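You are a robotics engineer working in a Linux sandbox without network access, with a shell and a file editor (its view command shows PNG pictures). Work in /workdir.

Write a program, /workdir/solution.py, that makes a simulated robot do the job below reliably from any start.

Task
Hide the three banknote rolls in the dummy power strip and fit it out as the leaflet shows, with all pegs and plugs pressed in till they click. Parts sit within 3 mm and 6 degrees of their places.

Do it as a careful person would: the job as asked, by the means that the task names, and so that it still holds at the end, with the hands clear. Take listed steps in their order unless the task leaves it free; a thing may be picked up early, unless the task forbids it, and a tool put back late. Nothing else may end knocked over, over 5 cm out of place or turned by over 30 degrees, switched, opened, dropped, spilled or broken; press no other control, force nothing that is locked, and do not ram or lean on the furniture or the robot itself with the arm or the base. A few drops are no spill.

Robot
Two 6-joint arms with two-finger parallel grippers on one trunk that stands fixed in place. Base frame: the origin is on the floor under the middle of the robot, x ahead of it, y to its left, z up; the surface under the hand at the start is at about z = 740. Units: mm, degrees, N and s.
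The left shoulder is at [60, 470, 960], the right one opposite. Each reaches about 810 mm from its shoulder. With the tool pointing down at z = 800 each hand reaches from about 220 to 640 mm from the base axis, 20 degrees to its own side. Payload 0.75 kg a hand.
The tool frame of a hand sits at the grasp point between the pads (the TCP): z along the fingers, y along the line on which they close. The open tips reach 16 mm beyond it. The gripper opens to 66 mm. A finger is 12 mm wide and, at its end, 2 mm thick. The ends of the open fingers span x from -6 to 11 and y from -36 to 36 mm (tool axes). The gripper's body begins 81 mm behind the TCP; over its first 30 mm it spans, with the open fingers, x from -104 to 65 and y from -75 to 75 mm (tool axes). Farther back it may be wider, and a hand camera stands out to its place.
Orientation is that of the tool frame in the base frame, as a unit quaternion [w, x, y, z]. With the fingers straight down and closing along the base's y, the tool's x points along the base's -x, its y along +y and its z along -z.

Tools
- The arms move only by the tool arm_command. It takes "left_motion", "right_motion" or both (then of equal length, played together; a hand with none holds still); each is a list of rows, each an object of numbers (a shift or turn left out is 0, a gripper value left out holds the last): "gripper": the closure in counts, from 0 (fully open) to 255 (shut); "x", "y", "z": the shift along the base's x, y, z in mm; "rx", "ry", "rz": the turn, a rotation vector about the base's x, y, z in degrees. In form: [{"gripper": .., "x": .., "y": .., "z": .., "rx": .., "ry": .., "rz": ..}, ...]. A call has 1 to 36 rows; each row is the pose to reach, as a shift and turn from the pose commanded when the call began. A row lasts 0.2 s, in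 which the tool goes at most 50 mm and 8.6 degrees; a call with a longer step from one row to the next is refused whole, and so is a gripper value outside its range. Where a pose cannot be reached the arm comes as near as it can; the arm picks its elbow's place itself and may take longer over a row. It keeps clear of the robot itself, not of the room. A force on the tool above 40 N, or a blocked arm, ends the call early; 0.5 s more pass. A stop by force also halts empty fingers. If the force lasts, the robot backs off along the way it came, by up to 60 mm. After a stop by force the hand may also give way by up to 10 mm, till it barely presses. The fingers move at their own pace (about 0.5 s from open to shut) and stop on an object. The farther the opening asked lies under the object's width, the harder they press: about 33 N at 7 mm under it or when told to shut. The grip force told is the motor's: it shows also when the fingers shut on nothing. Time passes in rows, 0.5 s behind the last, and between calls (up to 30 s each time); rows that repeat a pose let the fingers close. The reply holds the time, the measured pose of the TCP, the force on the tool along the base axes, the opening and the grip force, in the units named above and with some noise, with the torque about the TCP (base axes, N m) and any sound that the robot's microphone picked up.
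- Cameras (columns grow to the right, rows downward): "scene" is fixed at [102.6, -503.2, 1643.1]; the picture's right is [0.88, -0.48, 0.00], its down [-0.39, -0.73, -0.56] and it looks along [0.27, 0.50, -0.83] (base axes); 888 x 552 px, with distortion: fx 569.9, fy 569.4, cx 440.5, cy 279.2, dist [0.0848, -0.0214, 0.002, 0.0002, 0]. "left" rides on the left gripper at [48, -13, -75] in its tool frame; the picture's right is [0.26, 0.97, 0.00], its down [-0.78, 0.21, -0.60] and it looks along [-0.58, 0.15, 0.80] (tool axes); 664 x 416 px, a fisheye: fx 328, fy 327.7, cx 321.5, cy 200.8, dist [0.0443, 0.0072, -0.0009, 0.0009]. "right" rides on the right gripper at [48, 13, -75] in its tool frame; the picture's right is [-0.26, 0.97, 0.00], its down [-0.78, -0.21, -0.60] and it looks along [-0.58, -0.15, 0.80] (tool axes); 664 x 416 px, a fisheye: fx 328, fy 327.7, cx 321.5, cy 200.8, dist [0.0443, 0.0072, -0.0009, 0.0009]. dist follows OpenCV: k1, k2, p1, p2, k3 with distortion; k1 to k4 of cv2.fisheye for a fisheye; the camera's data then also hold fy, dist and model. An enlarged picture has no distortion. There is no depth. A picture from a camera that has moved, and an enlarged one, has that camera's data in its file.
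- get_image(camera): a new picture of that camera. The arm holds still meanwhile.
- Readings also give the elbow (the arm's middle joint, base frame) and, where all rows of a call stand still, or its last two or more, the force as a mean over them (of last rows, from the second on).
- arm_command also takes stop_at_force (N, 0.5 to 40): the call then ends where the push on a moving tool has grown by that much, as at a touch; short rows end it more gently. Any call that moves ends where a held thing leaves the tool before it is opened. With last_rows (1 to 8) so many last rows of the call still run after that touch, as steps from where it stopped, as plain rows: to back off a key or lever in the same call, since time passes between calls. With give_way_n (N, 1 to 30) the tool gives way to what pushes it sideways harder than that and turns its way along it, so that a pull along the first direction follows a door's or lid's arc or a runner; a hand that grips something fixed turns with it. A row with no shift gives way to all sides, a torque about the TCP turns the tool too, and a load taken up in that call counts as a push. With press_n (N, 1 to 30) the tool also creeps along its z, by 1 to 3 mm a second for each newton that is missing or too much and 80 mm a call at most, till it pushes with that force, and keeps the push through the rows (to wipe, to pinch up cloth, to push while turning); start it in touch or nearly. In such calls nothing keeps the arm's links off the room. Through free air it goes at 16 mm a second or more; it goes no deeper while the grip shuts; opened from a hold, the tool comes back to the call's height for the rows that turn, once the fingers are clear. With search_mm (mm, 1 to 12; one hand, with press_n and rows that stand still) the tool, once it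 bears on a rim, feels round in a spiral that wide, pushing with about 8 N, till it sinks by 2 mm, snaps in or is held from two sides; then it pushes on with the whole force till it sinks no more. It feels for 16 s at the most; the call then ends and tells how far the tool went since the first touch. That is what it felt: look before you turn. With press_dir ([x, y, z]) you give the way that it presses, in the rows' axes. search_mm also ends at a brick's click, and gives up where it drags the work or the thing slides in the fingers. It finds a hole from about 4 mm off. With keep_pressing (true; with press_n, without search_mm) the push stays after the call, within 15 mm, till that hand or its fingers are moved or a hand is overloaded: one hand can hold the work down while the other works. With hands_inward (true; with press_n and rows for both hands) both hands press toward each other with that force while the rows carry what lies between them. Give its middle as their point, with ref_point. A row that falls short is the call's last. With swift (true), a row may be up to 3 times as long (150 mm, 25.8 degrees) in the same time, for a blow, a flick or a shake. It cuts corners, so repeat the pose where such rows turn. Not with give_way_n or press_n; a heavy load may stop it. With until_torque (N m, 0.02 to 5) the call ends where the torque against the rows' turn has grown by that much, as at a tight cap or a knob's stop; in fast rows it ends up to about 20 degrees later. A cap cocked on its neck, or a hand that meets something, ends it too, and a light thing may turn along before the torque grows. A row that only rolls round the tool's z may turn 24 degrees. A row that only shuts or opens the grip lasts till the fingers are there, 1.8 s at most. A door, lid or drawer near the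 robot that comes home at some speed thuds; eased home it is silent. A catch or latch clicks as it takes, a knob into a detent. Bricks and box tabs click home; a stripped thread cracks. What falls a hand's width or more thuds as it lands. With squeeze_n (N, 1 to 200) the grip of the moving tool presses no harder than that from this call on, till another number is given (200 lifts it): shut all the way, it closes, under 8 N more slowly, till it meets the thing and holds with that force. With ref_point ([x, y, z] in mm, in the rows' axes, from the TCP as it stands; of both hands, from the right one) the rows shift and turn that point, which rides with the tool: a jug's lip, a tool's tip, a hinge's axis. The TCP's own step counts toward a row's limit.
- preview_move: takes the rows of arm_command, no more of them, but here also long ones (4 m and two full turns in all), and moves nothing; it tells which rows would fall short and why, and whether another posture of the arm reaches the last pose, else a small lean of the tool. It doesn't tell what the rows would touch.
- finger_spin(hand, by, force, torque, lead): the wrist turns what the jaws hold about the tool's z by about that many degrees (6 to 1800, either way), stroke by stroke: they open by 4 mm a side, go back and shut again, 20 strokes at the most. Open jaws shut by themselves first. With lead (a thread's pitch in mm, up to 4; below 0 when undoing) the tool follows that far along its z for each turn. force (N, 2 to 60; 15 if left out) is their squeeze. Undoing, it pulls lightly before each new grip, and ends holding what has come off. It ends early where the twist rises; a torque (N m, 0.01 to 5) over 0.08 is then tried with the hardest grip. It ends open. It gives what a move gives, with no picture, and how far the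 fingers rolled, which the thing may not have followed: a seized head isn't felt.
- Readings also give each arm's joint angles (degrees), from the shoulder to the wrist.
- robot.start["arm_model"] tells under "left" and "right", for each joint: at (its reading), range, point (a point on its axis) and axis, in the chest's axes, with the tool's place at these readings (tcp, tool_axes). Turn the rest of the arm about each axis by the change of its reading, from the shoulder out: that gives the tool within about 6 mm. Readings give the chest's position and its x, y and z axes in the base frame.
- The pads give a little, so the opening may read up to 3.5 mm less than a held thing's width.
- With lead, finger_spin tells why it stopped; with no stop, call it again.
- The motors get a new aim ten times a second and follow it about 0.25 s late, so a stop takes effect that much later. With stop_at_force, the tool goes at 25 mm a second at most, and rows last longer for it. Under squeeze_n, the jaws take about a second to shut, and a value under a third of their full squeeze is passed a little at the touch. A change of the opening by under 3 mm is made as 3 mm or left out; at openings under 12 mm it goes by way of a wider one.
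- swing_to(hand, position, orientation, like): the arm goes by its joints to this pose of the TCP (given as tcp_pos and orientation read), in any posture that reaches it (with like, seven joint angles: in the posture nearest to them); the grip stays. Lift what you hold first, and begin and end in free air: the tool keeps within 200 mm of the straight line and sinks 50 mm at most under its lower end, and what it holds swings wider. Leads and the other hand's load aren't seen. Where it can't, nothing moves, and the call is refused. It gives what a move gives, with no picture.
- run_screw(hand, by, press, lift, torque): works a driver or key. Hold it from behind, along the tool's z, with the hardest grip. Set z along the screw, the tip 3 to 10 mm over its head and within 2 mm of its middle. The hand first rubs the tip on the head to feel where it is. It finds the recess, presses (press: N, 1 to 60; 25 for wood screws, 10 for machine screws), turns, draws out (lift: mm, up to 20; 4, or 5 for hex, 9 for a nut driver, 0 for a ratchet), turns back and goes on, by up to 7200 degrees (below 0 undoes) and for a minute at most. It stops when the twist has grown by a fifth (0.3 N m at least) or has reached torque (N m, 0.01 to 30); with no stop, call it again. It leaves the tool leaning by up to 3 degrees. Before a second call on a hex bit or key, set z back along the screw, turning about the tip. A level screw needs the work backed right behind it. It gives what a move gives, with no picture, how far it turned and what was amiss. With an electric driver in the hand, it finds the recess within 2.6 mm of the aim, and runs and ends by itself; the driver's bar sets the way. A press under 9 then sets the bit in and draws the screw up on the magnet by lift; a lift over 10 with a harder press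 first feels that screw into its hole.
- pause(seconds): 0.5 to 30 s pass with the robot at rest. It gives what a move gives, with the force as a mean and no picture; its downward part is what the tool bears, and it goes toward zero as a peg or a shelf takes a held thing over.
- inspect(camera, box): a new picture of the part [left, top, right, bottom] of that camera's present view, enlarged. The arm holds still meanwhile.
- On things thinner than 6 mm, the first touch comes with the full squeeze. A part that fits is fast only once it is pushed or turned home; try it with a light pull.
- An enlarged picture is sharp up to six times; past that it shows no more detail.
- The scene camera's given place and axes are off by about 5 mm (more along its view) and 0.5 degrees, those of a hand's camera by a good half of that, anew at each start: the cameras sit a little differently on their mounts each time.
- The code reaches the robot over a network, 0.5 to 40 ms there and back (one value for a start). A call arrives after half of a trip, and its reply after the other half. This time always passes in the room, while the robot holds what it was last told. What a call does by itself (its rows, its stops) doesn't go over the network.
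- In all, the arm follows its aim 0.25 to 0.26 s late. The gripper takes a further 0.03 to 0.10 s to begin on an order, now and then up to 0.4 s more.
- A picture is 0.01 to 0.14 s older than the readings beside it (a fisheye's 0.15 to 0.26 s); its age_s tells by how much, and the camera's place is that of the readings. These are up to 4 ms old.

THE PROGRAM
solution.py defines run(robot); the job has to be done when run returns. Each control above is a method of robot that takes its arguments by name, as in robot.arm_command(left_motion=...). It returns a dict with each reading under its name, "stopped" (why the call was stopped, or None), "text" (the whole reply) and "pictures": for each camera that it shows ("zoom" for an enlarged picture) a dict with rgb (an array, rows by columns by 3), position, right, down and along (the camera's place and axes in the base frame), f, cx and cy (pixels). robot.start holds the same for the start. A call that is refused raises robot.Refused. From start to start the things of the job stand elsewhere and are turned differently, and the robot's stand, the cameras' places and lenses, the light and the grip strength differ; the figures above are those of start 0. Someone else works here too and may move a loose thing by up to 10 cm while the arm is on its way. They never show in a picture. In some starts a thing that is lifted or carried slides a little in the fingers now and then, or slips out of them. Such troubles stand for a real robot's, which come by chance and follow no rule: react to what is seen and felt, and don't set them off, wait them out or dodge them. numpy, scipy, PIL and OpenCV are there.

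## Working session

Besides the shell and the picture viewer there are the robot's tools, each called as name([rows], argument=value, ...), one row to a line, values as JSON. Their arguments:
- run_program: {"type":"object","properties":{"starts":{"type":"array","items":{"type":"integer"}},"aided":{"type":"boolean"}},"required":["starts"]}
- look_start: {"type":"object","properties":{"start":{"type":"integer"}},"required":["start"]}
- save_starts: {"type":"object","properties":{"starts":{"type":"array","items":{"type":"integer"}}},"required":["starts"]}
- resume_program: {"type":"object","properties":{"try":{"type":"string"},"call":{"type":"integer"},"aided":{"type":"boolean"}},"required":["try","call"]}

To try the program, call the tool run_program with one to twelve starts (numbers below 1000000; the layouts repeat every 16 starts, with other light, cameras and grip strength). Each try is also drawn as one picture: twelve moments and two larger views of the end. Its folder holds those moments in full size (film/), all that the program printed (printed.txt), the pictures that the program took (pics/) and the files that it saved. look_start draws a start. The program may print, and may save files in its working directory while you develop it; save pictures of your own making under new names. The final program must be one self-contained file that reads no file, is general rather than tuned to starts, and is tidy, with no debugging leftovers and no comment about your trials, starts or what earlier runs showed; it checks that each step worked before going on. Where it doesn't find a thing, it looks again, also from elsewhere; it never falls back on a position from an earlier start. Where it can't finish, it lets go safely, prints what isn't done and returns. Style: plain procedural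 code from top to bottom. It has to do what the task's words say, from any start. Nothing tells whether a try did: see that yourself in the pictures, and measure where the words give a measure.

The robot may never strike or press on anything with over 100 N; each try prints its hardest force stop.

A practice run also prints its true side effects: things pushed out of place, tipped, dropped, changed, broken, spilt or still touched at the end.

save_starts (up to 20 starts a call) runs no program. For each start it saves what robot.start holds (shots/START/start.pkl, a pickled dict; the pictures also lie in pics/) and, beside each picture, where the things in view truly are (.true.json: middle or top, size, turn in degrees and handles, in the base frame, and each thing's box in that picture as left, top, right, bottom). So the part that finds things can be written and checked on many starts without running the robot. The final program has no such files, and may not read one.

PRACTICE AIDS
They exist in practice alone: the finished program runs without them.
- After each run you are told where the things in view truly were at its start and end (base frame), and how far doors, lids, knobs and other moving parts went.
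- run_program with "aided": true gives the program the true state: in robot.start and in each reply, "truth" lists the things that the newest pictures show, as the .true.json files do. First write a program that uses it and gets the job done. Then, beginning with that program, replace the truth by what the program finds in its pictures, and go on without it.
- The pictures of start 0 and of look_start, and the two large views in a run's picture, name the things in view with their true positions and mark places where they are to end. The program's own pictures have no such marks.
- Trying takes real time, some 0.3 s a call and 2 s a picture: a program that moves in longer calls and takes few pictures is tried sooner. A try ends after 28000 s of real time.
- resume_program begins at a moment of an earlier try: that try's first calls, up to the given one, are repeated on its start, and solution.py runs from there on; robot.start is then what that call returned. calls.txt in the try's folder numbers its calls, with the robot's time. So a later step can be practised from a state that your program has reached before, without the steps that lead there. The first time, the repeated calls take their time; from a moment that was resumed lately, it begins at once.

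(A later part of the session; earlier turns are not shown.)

View /workdir/dev/v.png

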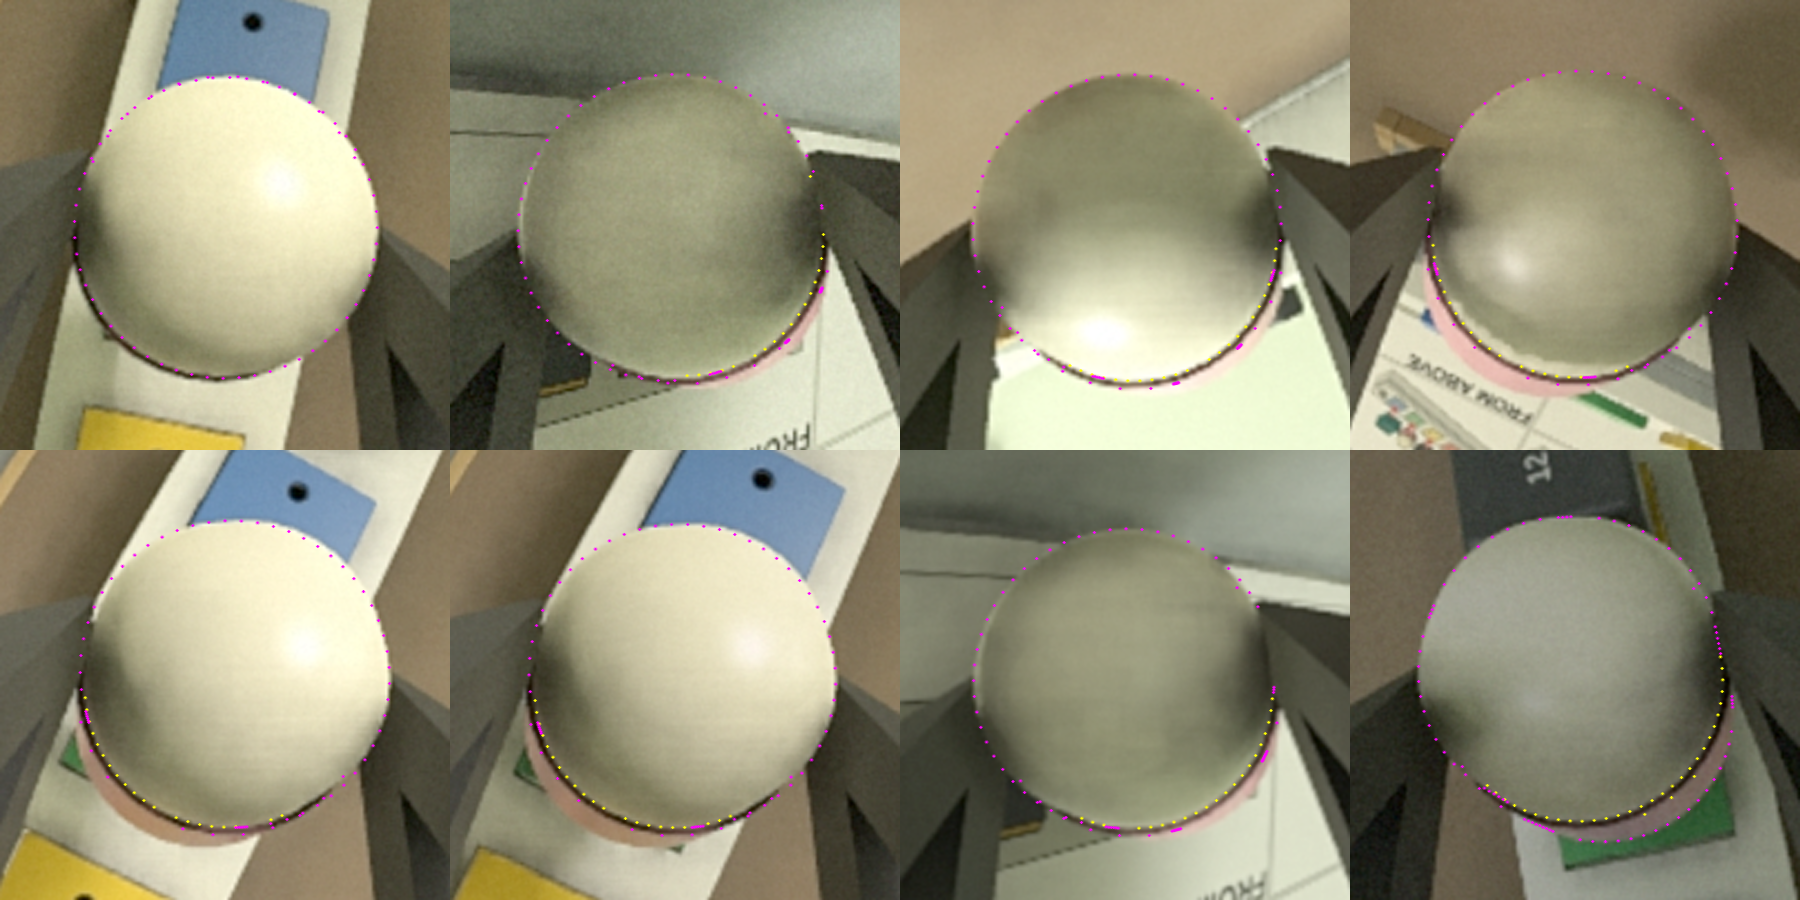

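```bash
cd /workdir; wc -l src/*; cat dev/mk.sh; cat src/h_find.py
```

```text
   202 src/a_geometry.py
   254 src/b_parts.py
   217 src/c_vision.py
    85 src/d_kinematics.py
   301 src/e_arms.py
   159 src/f_look.py
   142 src/g_space.py
   383 src/h_find.py
   207 src/i_plan.py
   328 src/j_handle.py
   205 src/k_job.py
  2483 total
#!/bin/bash
cd /workdir; cat src/[a-y]_*.py dev/tap.py dev/${2:-e3}.py > solution.py; echo "LAST = '${1:-stick}'" >> solution.py; python -m py_compile solution.py


# ---------------------------------------------------------------- finding the parts

FLAT = spread(2.5, 2.5, 0.4, 0.7, 0.7, 6)
LEANING = spread(3, 3, 4, 7, 7, 6)
TUMBLED = spread(4, 4, 5, 10, 10, 10)
BOARD_TINT = {}
TABLE_TOP = grid(np.arange(-290, 330, 4), np.arange(-560, 620, 4), [0])


def colour_gains(view):
    """For each pixel of the picture at half size and each colour, from -1 (surely not it) to 1 (surely it)."""
    if 'gains' not in view:
        logs = np.log(cv2.resize(view['rgb'], None, fx=0.5, fy=0.5, interpolation=cv2.INTER_AREA) + 10)
        faces = visible_faces(view, [BOARD], screens_for()[1:])
        faces = faces[faces[:, 6] == COLOURS.index('board')]
        if len(faces) > 12 or view['camera'] not in BOARD_TINT:
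            BOARD_TINT[view['camera']] = np.median(sample(logs, project(view, faces[:, :3]) / 2), 0)
        red, green, blue = np.moveaxis(logs - BOARD_TINT[view['camera']], -1, 0)
        features = red - green, blue - green, (red + green + blue) / 3
        fits = np.array([-4 * np.log1p(sum(((f - m) / s) ** 2 for f, m, s in zip(features, tint, tint[3:])) / 6)
                         - float(np.log(np.prod(tint[3:]))) for tint in TINTS.values()])
        view['gains'] = np.tanh((fits - fits.max(0) + 2) / 1.5)
    return view['gains']


def agreement(view, bodies, screens, blur, moves=np.zeros((1, 2))):
    """How well the bodies' colours and edges agree with the picture, for each move (pixels) of them.

    Returns the mean for the colours, the area seen, the mean for the edges and the length seen.
    """
    faces, edges, gains = visible_faces(view, bodies, screens), visible_edges(view, bodies, screens), colour_gains(view)
    pixels, across = edge_pixels(view, edges)
    colour = gains[(faces[:, 6].astype(int),) + cells(gains[0], (project(view, faces[:, :3]) + moves[:, None]) / 2 - 0.25)]
    area, outline = faces[:, 7].sum() + 1e-6, edges[:, 6].sum() + 1e-6
    return colour @ faces[:, 7] / area, area, on_edges(view, pixels + moves[:, None], across, blur) @ edges[:, 6] / outline, outline


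def merit(colour, area, edge, outline):
    return colour * area + 12 * (edge - 0.4) * outline


def screens_before(view, point, radius, screens):
    """The solids that reach into the line of sight to the ball round the point, as one body, and the view without its own."""
    colour_gains(view)
    edge_distances(view)
    corners, planes = solids_of(screens + view['screens'])
    eye, centres = view['pose'][:3, 3], corners.mean(1)
    share = np.clip((centres - eye) @ (point - eye) / length(point - eye) ** 2, 0, 1)
    near = length(eye + share[:, None] * (point - eye) - centres) < radius + length(corners - centres[:, None]).max(1)
    return [({'corners': corners[near], 'planes': planes[near]}, frame())], dict(view, screens=[])


def level(pose):
    """The pose laid flat at the height of the board."""
    return shift(pose[:2, 3], 0) @ turn(EZ, np.degrees(np.arctan2(pose[1, 0], pose[0, 0])))


def ground(points, inset=0):
    """The height of the board or the table under the points; a rim of the board as wide as the inset counts as table."""
    return np.where((np.abs(points[..., 0] + 75) < 159 - inset) & (np.abs(points[..., 1]) < 419 - inset), 0.0, TABLE)


def shows(view, points):
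    """Which points are in the picture, near enough and not behind the robot or the leaflet."""
    eye = view['pose'][:3, 3]
    shown = in_picture(view, points) & (length(points - eye) < 420)
    shown[shown] = ~hidden(points[shown], eye, view['screens'] + [(LEAFLET, ROBOT['leaflet'])])
    return shown


def views_of(part, point, views):
    """The few views that show the place best."""
    around = point + 0.7 * part['radius'] * grid((-1, 0, 1), (-1, 0, 1), [0])
    worths = np.array([shows(view, around).mean() ** 2 * pixels_per_mm(view, point) for view in views])
    return [views[k] for k in np.argsort(-worths)[:3] if worths[k] > 0.25 * worths.max()]


def likely_spots(part, colour, views, raised_up):
    """Places on the ground, or on top of other things, where a colour of the part shows that nothing known explains."""
    heights, floor = height_map(part)[map_cells(TABLE_TOP)], ground(TABLE_TOP)
    spots = TABLE_TOP + np.outer(heights if raised_up else floor, EZ)
    middles = spots + apply(part['rests'][0], part['middle'])
    alike = [body(other) for other in placed_parts(part) if colour in other['shape']['faces'][:, 6] or other['name'] == 'deck']
    alike += [(BASE, frame())] * (COLOURS[colour] in ('white', 'black'))
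    total, count = np.zeros((2, len(spots)), np.float32)
    for view in views:
        gains, eye = colour_gains(view), view['pose'][:3, 3]
        shown = np.nonzero(view['shown'])[0]
        pixels = cells(gains[0], project(view, middles[shown]) / 2)
        gain = gains[colour][pixels].clip(0)
        if COLOURS[colour] == 'white':
            gain *= np.where(floor[shown] < 0, 0.6, 1) * (1.3 - 0.5 * gains[COLOURS.index('grey')][pixels].clip(0))
        some = middles[shown[gain > 0]]
        gain[gain > 0] *= ~hidden(some + 60 * unit(some - eye), eye, alike + view['screens'] + [(LEAFLET, ROBOT['leaflet'])])
        total[shown] += gain
        count[shown] += 1
    gain = (total / (count + 0.3)).reshape(len(set(TABLE_TOP[:, 0])), -1)
    size = np.sqrt(np.sum(part['shape']['faces'][part['shape']['faces'][:, 6] == colour, 7])) / 28
    blobs = cv2.GaussianBlur(gain, (0, 0), size) - 0.8 * cv2.GaussianBlur(gain, (0, 0), 3 * size)
    peaks = ((blobs == cv2.dilate(blobs, np.ones((9, 9)))) & (blobs > 0.05)).ravel()
    peaks &= (heights < 65) & ((heights > floor + 1) == raised_up) & (spots[:, 0] > ROBOT['stand'][0, 3] + 200)
    return list(zip(blobs.ravel()[peaks], spots[peaks]))


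def over_the_edge(part, pose, eye):
    """The pose tilted as the part comes to rest across the board's edge, in a list; none if it does not lie there."""
    points, middle = apply(pose, part['shape']['faces'][:, :3]), apply(pose, part['middle'])
    if np.ptp(ground(points)) == 0 or points[:, 2].min() > 2:
        return []
    steps = grid([0], [0], [0], range(-24, 25, 3), range(-24, 25, 3), [0])
    tilted = (points - middle) @ np.swapaxes(Rotation.from_rotvec(steps[:, 3:], degrees=True).as_matrix(), 1, 2) + middle
    lifts = np.max(ground(tilted) - tilted[..., 2], 1)
    best = np.argmin(lifts + length(steps) / 50)
    return [shift((eye - middle) * lifts[best] / (eye - middle)[2]) @ motion(middle, steps[best]) @ pose]


def rough_poses(part, view, spot, screens, count):
    """The resting poses near the spot that agree best with the view."""
    middle = spot + apply(part['rests'][0], part['middle'])
    offsets = grid(*[np.arange(-15, 16, 3)] * 2, [0])
    moves = project(view, middle + offsets) - project(view, middle)
    screens, view = screens_before(view, middle, part['radius'], screens)
    found = []
    for k, rest in enumerate(part['rests']):
        folds = len(part['twins']) if abs(rest[2, 2]) > 0.999 else 1
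        for yaw in np.arange(0, 360 / folds, 15):
            pose = shift(spot) @ turn(EZ, yaw) @ rest
            merits = merit(*agreement(view, [(part['shape'], pose)], screens, 2 * pixels_per_mm(view, middle), moves))
            found.append((merits.max() * (1 - 0.1 * (k > 0)), shift(offsets[np.argmax(merits)]) @ pose))
    poses = [pose for _, pose in sorted(found, key=lambda pair: -pair[0])[:count]]
    return poses + [tilted for pose in poses for tilted in over_the_edge(part, pose, view['pose'][:3, 3])]


def rating(part, pose, views, screens):
    """The merit of the pose, how much of the part is in view and the quality (up to 1) of the match."""
    faces, moves = moved_samples(pose, part['shape']['faces']), grid(*[(0, -1.2, 1.2) if len(views) > 1 else (0,)] * 2)
    sums, seen = np.zeros(4), 0
    for view in views:
        blur, eye = max(1.3, 0.8 * pixels_per_mm(view, pose[:3, 3])), view['pose'][:3, 3]
        colour, area, edge, outline = agreement(view, [(part['shape'], pose)], screens, blur, moves)
        sums += colour.max() * area, area, edge.max() * outline, outline
        sight = unit(eye - faces[:, :3])
        outer = ~hidden(faces[:, :3] + 1.5 * sight, eye, [(part['shape'], pose)])
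        seen = max(seen, area / (1 + np.sum(faces[:, 7] * np.sum(sight * faces[:, 3:6], 1).clip(0) * outer)))
    colour, edge = sums[0] / sums[1], sums[2] / sums[3]
    return merit(colour, sums[1], edge, sums[3]), seen, 0.4 * colour + 0.6 * (edge - 0.3) / 0.55


def fitted(part, views, guess, screens, kind):
    """Fit the part from one guess, with one kind of doubt. Returns a dict of its pose, doubt and rating.

    A view shows distance poorly, so a pose that has sunk into the ground is drawn up along the line of sight.
    """
    doubt = kind + roll_doubt(part, guess)
    covariance = doubt + views[0]['doubt'] / len(views)
    step = fit(views, [(part['shape'], guess)], screens, guess[:3, 3], covariance)[0]
    worth, seen, quality = rating(part, nudged(guess, step), views, screens)
    pose = nudged(guess, doubt @ np.linalg.solve(covariance, step))
    points, sight = apply(pose, part['points']), unit(views[0]['pose'][:3, 3] - pose[:3, 3])
    sunk = np.clip(np.max(ground(points, 4) - points[:, 2]), 0, 4)
    quality, upturned = quality * is_vacant(part, pose), pose[2, 2] < -0.7
    credit = np.clip(quality / 0.86, 0, 1) ** 2 * (1 if kind is FLAT else 0.94) * (1 - 0.12 * upturned)
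    return {'merit': worth - abs(worth) * (1 - credit), 'seen': seen, 'quality': quality * (1 - 0.15 * upturned),
            'pose': shift(sight * sunk / max(sight[2], 0.6)) @ pose, 'guess': guess, 'doubt': doubt, 'kind': kind}


def best_of(part, views, guesses, screens, kinds=(FLAT, LEANING)):
    """Fit each guess and keep the best; a square part is also tried a quarter turn on, and right side up."""
    results = []
    for kind in kinds[:2 if part['sites'] else 1]:
        results += [fitted(part, views, guess, screens, kind) for guess in guesses]
        results.sort(key=lambda result: -result['merit'])
        guesses = [result['guess'] for result in results[:3]]
    if part['square']:
        pose, kind = results[0]['pose'], results[0]['kind']
        pose = pose @ motion(part['middle'], np.array([0, 0, 0, 180 * (pose[2, 2] < -0.7), 0, 0]))
        results += [fitted(part, views, pose @ turn(EZ, angle), screens, kind) for angle in (0, 90)]
    return max(results, key=lambda result: result['merit'])


def tumbled(part, views, spot, screens):
    """The best fit near the spot of the part turned any way and let down onto whatever is there, as after a fall."""
    heights, places = height_map(part), spot + grid(*[np.arange(-28, 29, 4)] * 2, [0])
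    points = np.vstack([part['points'], thinned(part['shape']['faces'], 150)[:, :3]])
    sights = [screens_before(view, spot, part['radius'], []) for view in views]
    rolls, found = np.arange(0, 360 / len(part['twins']) / (1 + part['square']), 22.5), []
    for tilt in range(10, 180, 20):
        for yaw, roll in grid(360 * fractions(360 * np.sin(np.radians(tilt)), 20), rolls):
            pose = turn(EZ, yaw) @ turn(EY, tilt) @ turn(EZ, roll) @ shift(-part['middle'])
            turned = apply(pose, points)
            middles = np.c_[places[:, :2], np.max(heights[map_cells(places[:, None] + turned)] - turned[:, 2], 1)]
            middle = np.median(middles, 0)
            merits = sum(merit(*agreement(view, [(part['shape'], shift(middle) @ pose)], before, 2.5 * pixels_per_mm(view, middle),
                                          project(view, middles) - project(view, middle))) for before, view in sights)
            found.append((merits.max(), shift(middles[np.argmax(merits)]) @ pose))
    return best_of(part, views, [pose for _, pose in sorted(found, key=lambda pair: -pair[0])[:14]], screens, [TUMBLED])


def certainty(result):
    return result['quality'] * min(1, result['seen'] / 0.5) if result else 0


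def is_vacant(part, pose):
    """Whether no other part is known to lie there."""
    middle = apply(pose, part['middle'])
    return all(length(apply(other['pose'], other['middle']) - middle) > min(part['radius'], other['radius'], 25) * 0.85
               for other in placed_parts(part) if other['sites'] and part['sites'])


def seat_guesses(part):
    """The ways in which the part may stand in its seat, if it was last near that."""
    seat = seat_pose(part)
    ready = part['under'] is None or PARTS[part['under']]['seated']
    near = part['last'] is not None and length(part['last'][:2, 3] - seat[:2, 3]) < 60
    return [shift(0, 0, height) @ seat for height in np.arange(0, part['depth'] - 2, 6) if ready and near and part['sites']]


def search(part, views):
    """Look for the part in the views. Returns the best result, which may be a poor one, or None."""
    screens, results = screens_for(part), []
    homes = [pose for pose in [part['last']] + part['homes'] if pose is not None and is_vacant(part, pose)]
    for pose in homes:
        some = views_of(part, apply(pose, part['middle']), views)
        if some and (pose is part['last'] or rating(part, pose, some, screens)[2] > 0.1):
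            results.append(best_of(part, some, [pose], screens))
    some = [] if part['sites'] else views_of(part, homes[0][:3, 3], views)
    if some and not any(certainty(result) > 0.7 for result in results):
        guesses = [shift(offset) @ level(homes[0]) for offset in grid(range(-75, 76, 25), range(-100, 101, 25), [0])]
        rough = best_of(part, some[:1], guesses, screens, [spread(10, 10, 0.5, 0.3, 0.3, 3)])
        results.append(best_of(part, some, [rough['pose']], screens))
    spots = []
    for raised_up in (False, True) if part['sites'] else ():
        pairs = sorted((pair for colour in part['colours'] for pair in likely_spots(part, colour, views, raised_up)), key=lambda pair: -pair[0])
        spots += pairs[:2]
        for _, spot in pairs[:4]:
            some = views_of(part, spot + 10 * EZ, views)
            if some and not any(certainty(result) > 0.85 - 0.2 * raised_up for result in results):
                results.append(best_of(part, some, rough_poses(part, some[0], spot, screens, 6), screens))
    for _, spot in sorted(spots, key=lambda pair: -pair[0])[:3] if part['setbacks'] else ():
        some = views_of(part, spot + 10 * EZ, views)
        if some and not any(certainty(result) > 0.8 for result in results):
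            results.append(tumbled(part, some, spot, screens))
    heights, middles = height_map(part), [apply(result['pose'], part['middle']) for result in results]
    results = [result for result, middle in zip(results, middles) if not part['sites'] or heights[map_cells(middle)] < middle[2]]
    some = views_of(part, apply(seat_pose(part), part['middle']), views) if seat_guesses(part) else []
    if some:
        results.append(best_of(part, some, seat_guesses(part), screens))
    return max(results, key=certainty, default=None)


def nearest_twin(part, pose, aim):
    """Of the poses in which the part looks the same, the one whose turn is nearest to the aim's."""
    twins = list(part['twins']) + [turn(EX, 180) @ twin for twin in part['twins'] if part['name'].startswith('roll')]
    return max((pose @ twin for twin in twins), key=lambda pose: np.sum(pose[:3, :3] * aim[:3, :3]))


def adopt(part, result):
    """Take the result as the part's pose, in the one of its look-alike turns that is nearest to the last pose."""
    last = next(pose for pose in [part['last']] + part['homes'] + [frame()] if pose is not None)
    part['pose'] = part['last'] = nearest_twin(part, result['pose'], last)
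    part['doubt'] = result['doubt']


def lose(part):
    part.update(last=part['last'] if part['pose'] is None else part['pose'], pose=None, seated=False)


def clear_for(hand, pose):
    """Park the other hand unless it is far from where this one goes."""
    there = tool_pose(other(hand))[:3, 3]
    if SIDE[hand] * (pose[1, 3] - there[1]) < 380 or SIDE[hand] * (tool_pose(hand)[1, 3] - there[1]) < 380:
        park(other(hand))


def look_from(hand, pose):
    clear_for(hand, pose)
    travel(hand, pose, width=66)
    view = look(hand)
    view['shown'] = shows(view, TABLE_TOP + 10 * EZ)
    return view


def look_round(wanted, views):
    """Add the view that shows the most of the wanted places which the views have not shown well yet."""
    rows = len(set(TABLE_TOP[:, 0]))
    for view in views:
        wanted = wanted * (1 - 0.65 * cv2.erode(view['shown'].reshape(rows, -1).astype(np.uint8), np.ones((9, 9))).ravel())
    worth = np.zeros(MAP_SIZE, np.float32)
    worth[map_cells(TABLE_TOP)] = wanted * (height_map()[map_cells(TABLE_TOP)] < 65)
    worth = cv2.blur(worth, (6, 6))
    turns = np.array([turn(EZ, yaw) @ turn(EY, tilt) @ DOWNWARD for yaw in range(0, 360, 45) for tilt in (-30, -10, 10)])
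    poses = np.concatenate([shift(place) @ turns for place in grid(range(-240, 161, 80), range(-440, 441, 80), [190])])
    poses = poses[headroom(widened(height_map(), 14), poses, gripper_points(66, True)) > 30]
    gains = []
    for hand in HANDS:
        cameras = poses @ ARM[hand]['camera']
        rays = ARM[hand]['rays'] @ np.swapaxes(cameras[:, :3, :3], 1, 2)
        ranges = cameras[:, 2:3, 3] / np.maximum(-rays[..., 2], 0.1)
        hits = cameras[:, None, :3, 3] + rays * ranges[..., None]
        gains.append(np.sum(worth[map_cells(hits)] * ranges * (ranges < 400), 1) / (1 + strain(hand, poses) / 2))
    k, best = np.unravel_index(np.argmax(gains), np.shape(gains))
    views.append(look_from(HANDS[k], poses[best]))


def assign(parts, views, least):
    """Adopt the poses found for the parts, the surest first, so that no part is taken for another."""
    results = {part['name']: search(part, views) for part in parts if part['pose'] is None}
    while any(certainty(result) > least for result in results.values()):
        part = PARTS[max(results, key=lambda name: certainty(results[name]))]
        say('   found', part['name'], results[part['name']]['quality'], results[part['name']]['seen'], results[part['name']]['pose'][:3, 3])
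        adopt(part, results.pop(part['name']))
        for name, result in results.items():
            if result and not is_vacant(PARTS[name], result['pose']):
                results[name] = search(PARTS[name], views)


def look_for(parts, views, rounds):
    """Look round, with so many views in each round, until all the parts are found; first where they were last."""
    wanted = np.where((np.abs(TABLE_TOP[:, 0] + 60) < 210) & (np.abs(TABLE_TOP[:, 1]) < 450), 1, 0.25)
    if len(parts) == 1 and parts[0]['last'] is not None:
        wanted = wanted + 12 * np.exp(-(length(TABLE_TOP[:, :2] - parts[0]['last'][:2, 3]) / 110) ** 2)
    for k, count in enumerate(rounds):
        for _ in range(count):
            look_round(wanted, views)
        assign([part for part in parts if not part['sites']], views, 0.6)
        assign(parts, views, 0.65 if k + 1 < len(rounds) else 0.5)
        if all(part['pose'] is not None for part in parts):
            break


def survey():
    """Find all the parts that are neither seated nor held."""
    loose = [part for part in PARTS.values() if not part['seated'] and not holders(part)]
    for part in loose:
        lose(part)
    look_for(loose, [], (14, 4, 4))


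def locate(part):
    """Make sure of the part's pose from close by, and look for it if it has gone. Returns whether it is found.

    The look comes from the side that shows the part's pins or holes; a poor match gets a second look from elsewhere.
    """
    views = []
    for again in range(4):
        if part['pose'] is None:
            look_for([part], views, (2, 2, 4, 4, 4))
        if part['pose'] is None:
            return False
        middle, telling = apply(part['pose'], part['middle']), part['pose'][:3, 2] * (-1 if part['clicks'] else 1)
        slant = 0.6 * telling * (1, 1, 0) + 0.4 * min(2, again + part['setbacks']) * unit(RANDOM.normal(size=3) * (1, 1, 0))
        cost, hand, pose = min((viewpoint(hand, middle, 75 if part['sites'] else 150, unit(EZ + slant)) for hand in HANDS),
                               key=lambda choice: choice[0])
        if cost == np.inf:
            return True
        views.append(look_from(hand, pose))
        result = recognise(part, views)
        say('   close', part['name'], result['quality'], result['seen'])
        if certainty(result) < 0.55:
            lose(part)
            result = search(part, views[-1:])
        if certainty(result) > 0.55:
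            adopt(part, result)
            observe(part, views[-1])
            if length(apply(part['pose'], part['middle']) - middle) < 25 and certainty(result) > 0.8 - 0.1 * again:
                return True
    return part['pose'] is not None


def recognise(part, views):
    """The best, in the newest view, of the part's supposed pose and of the other ways in which it may lie at that place."""
    view, screens, guesses = views[-1], screens_for(part), [part['pose']] + seat_guesses(part)
    result = best_of(part, [view], guesses, screens)
    if not part['sites'] or in_mouth(part, result['pose']) and certainty(result) > 0.65:
        return result
    middle, lowest = apply(part['pose'], part['middle']), apply(part['pose'], part['points'])[:, 2].min()
    spot = np.r_[middle[:2], ground(middle) if lowest < 4 else lowest]
    guesses += rough_poses(part, view, spot, screens, 6)
    if part['setbacks'] and certainty(result) < 0.8:
        guesses.append(tumbled(part, views_of(part, middle, views) or [view], spot, screens)['pose'])
    return best_of(part, [view], guesses, screens)
```

```bash
cd /workdir; cat src/k_job.py
```

```text
# ---------------------------------------------------------------- the job

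STEPS = (('roll 1', 'roll 2', 'roll 3'), ('deck',), ('switch', 'red socket', 'yellow socket', 'green socket', 'blue socket'),
         ('frame',), ('left peg', 'right peg'), ('charger', 'adaptor', 'night light', 'repeller'), ('stick',))
PATIENCE = 4200


def off_seat(part, pose):
    """The step from the part's seat to the pose."""
    return step_between(seat_pose(part), nearest_twin(part, pose, seat_pose(part)))


def in_mouth(part, pose):
    """Whether the part stands in its seat at this pose, if not yet all the way down."""
    off = off_seat(part, pose)
    return length(off[:2]) < 6 and off[2] < part['depth'] - 2 and length(off[3:]) < 25


def judge_seat(part):
    """Mark the part as seated if it is seen down in its seat and has been pressed home where it needs that."""
    off = off_seat(part, part['pose'])
    say('   off seat', off, part['pressed'])
    if part['clicks']:
        home = in_mouth(part, part['pose']) and (part['clicked'] and off[2] < 4 or part['pressed'] >= 3 and off[2] < 1.5)
    else:
        home = length(off[:2]) < 3.5 and off[2] < 2.2 and length(off[3:5]) < 4 and abs(off[5]) < 12
    if home:
        part['pose'] = part['last'] = nudged(seat_pose(part), np.clip(off, -0.6, 0.6) * (1, 1, 0, 0, 0, 1) * bool(part['sites']))
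        part.update(seated=True, doubt=spread(0.5, 0.5, 0.2, 0.2, 0.2, 0.8 if part['sites'] else 0.15))


def give_up_hold(part):
    """Lower the hands that still grip the part as far as there is room, and open them."""
    hands, heights = holders(part), height_map()
    goals = {hand: shift(0, 0, 2 - max(2, headroom(heights, tool_pose(hand), hand_points(hand)))) @ tool_pose(hand)
             for hand in hands if ARM[hand]['width'] > 2.5}
    try:
        if goals:
            straight(goals, pace=0.4)
    except Setback as setback:
        print('lowering %s: %s' % (part['name'], setback))
    part['pose'] = tool_pose(hands[0]) @ ARM[hands[0]]['grip']
    for hand in hands:
        ARM[hand]['load'] = None
    set_width(hands, 66)
    lose(part)


def back_off():
    """After a setback, take stock of what the hands hold and lift them clear."""
    call('arm_command', **{hand + '_motion': [{}] * 4 for hand in HANDS})
    for hand in HANDS:
        if ARM[hand]['load'] is not None and ARM[hand]['width'] < 2.5:
            give_up_hold(ARM[hand]['load'])
    low = [hand for hand in HANDS if tool_pose(hand)[2, 3] < 150]
    if low:
        straight({hand: drawn_back(tool_pose(hand), 30) for hand in low}, pace=0.5)


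def attempt(label, action, *arguments):
    """Carry out the action; after a setback, report it and back off. Returns the action's result, or None."""
    try:
        return action(*arguments)
    except Setback as setback:
        say('   SETBACK', setback)
        print('%s: %s' % (label, setback))
        ROBOT['setbacks'] += 1
    for _ in range(3):
        try:
            return back_off()
        except Setback as setback:
            say('   SETBACK in back off', setback)
            print('backing off: %s' % setback)
    return None


def make_room(part):
    """Move away a loose part that keeps the hands from this one or from its seat, if there is such a part."""
    choose = choose_grasp if part['sites'] else choose_ends

    def gap(other):
        return min(distance(other['pose'], pose)[0] for pose in (part['pose'], seat_pose(part)))

    near = [other for other in placed_parts(part) if other['sites'] and not other['seated'] and gap(other) < 135 + part['radius']]
    for other in sorted(near, key=gap):
        pose, other['pose'] = other['pose'], None
        helps = choose(part) is not None
        other['pose'] = pose
        if helps and choose_grasp(other, False) is not None:
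            work_on(other, False)
            return


def advance(part, due):
    """One round of work on the part: find it, then take it and put it down or press it home. Returns whether that is all."""
    if not holders(part):
        if not locate(part):
            raise Setback('it is not to be seen')
        if due:
            judge_seat(part)
        if part['seated']:
            return True
        if part['clicks'] and due and in_mouth(part, part['pose']):
            watch(part, [press_home(part)])
            judge_seat(part)
            return part['seated']
        plan = choose_grasp(part, due) if part['sites'] else choose_ends(part)
        if plan is None:
            if due:
                make_room(part)
            raise Setback('there is no way to take it')
        say('   plan', plan['cost'], plan['room'], plan['width'], [(h, (part['pose'] @ g)[:3, 2]) for h, g in plan['grasps'].items()], part['pose'][:3, 3])
        take(part, plan)
    hands = holders(part)
    if put(part, due):
        watch(part, hands)
        judge_seat(part)
    return part['seated'] or not due


def set_down(part):
    """Empty the hands that hold the part."""
    for action, arguments in [(put, (part, False))] * 3 + [(give_up_hold, (part,))]:
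        if holders(part):
            attempt(part['name'], action, *arguments)


def work_on(part, due=True):
    """Bring the part to its seat, or only to a better place if it is not due yet. The hands end empty."""
    checkpoint(part['name'])
    for k in range(9):
        say(part['name'], k, ROBOT['clock'])
        setbacks = ROBOT['setbacks']
        if ROBOT['clock'] > PATIENCE or attempt(part['name'], advance, part, due):
            break
        part['setbacks'] += ROBOT['setbacks'] > setbacks
        if k % 3 == 2:
            set_down(part)
            if part['pose'] is None:
                break
    set_down(part)


def clear_the_way():
    """Move the pegs and plugs that would be out of the hands' reach once the strip is built up."""
    built = [PARTS[name] for step in STEPS[1:5] for name in step]
    for part in (PARTS[name] for step in STEPS[4:6] for name in step):
        if cost_after(part, [other for other in built if other is not part]) >= 100 > cost_after(part, []):
            work_on(part, False)


def inspect_step(parts):
    """Look along the strip once more, and unmark the parts that are not in their seats any longer."""
    views = [look_from(*viewpoint(hand, np.array([0, SIDE[hand] * 70, 50.0]), 150)[1:]) for hand in HANDS]
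    for part in (part for part in parts if part['seated']):
        _, seen, quality = rating(part, part['pose'], views, screens_for(part))
        say('   check', part['name'], seen, quality)
        if quality < (0.4 if part['clicked'] else 0.6) and seen > 0.15:
            part.update(seated=False, doubt=LEANING)


def build():
    """Take the leaflet's steps in their order. A step that has not worked is taken up again after a new survey."""
    failures, steps = 0, [[PARTS[name] for name in step] for step in STEPS]
    attempt('survey', survey)
    while failures < 7 and ROBOT['clock'] < PATIENCE and not all(part['seated'] for part in PARTS.values()):
        k, parts = next((k, parts) for k, parts in enumerate(steps) if not all(part['seated'] for part in parts))
        if STEPS[k] == ('deck',):
            clear_the_way()
        for part in best_order(parts):
            if not part['seated']:
                work_on(part)
        left_open = not parts[0]['sites'] and not parts[0]['seated']
        attempt('check', inspect_step, steps[k - 1] if left_open else parts)
        if not all(part['seated'] for part in parts):
            failures += 1
            attempt('survey', survey)


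def begin(robot):
    """Learn the arms and their cameras, and find the board. Returns whether it is found."""
    ROBOT.update(api=robot, clicks=0, setbacks=0)
    PARTS.update(new_parts())
    learn_arms(robot.start)
    find_board(robot.start['pictures']['scene'])
    for hand in HANDS:
        calibrate_camera(hand, robot.start['pictures'][hand])
    if not any(find_board(call('get_image', camera='scene')['pictures']['scene']) for _ in range(3)):
        return False
    for hand in HANDS:
        look_from(*viewpoint(hand, np.array([-30, SIDE[hand] * 110, 15.0]), 150)[1:])
    return True


def run(robot):
    if attempt('start', begin, robot):
        build()
    else:
        print('The power strip was not found.')
    for hand in HANDS:
        attempt('parking', park, hand)
    undone = [name for name, part in PARTS.items() if not part['seated']]
    print('Not done: %s.' % ', '.join(undone) if undone else 'The rolls are hidden and the power strip is fitted out.')
```

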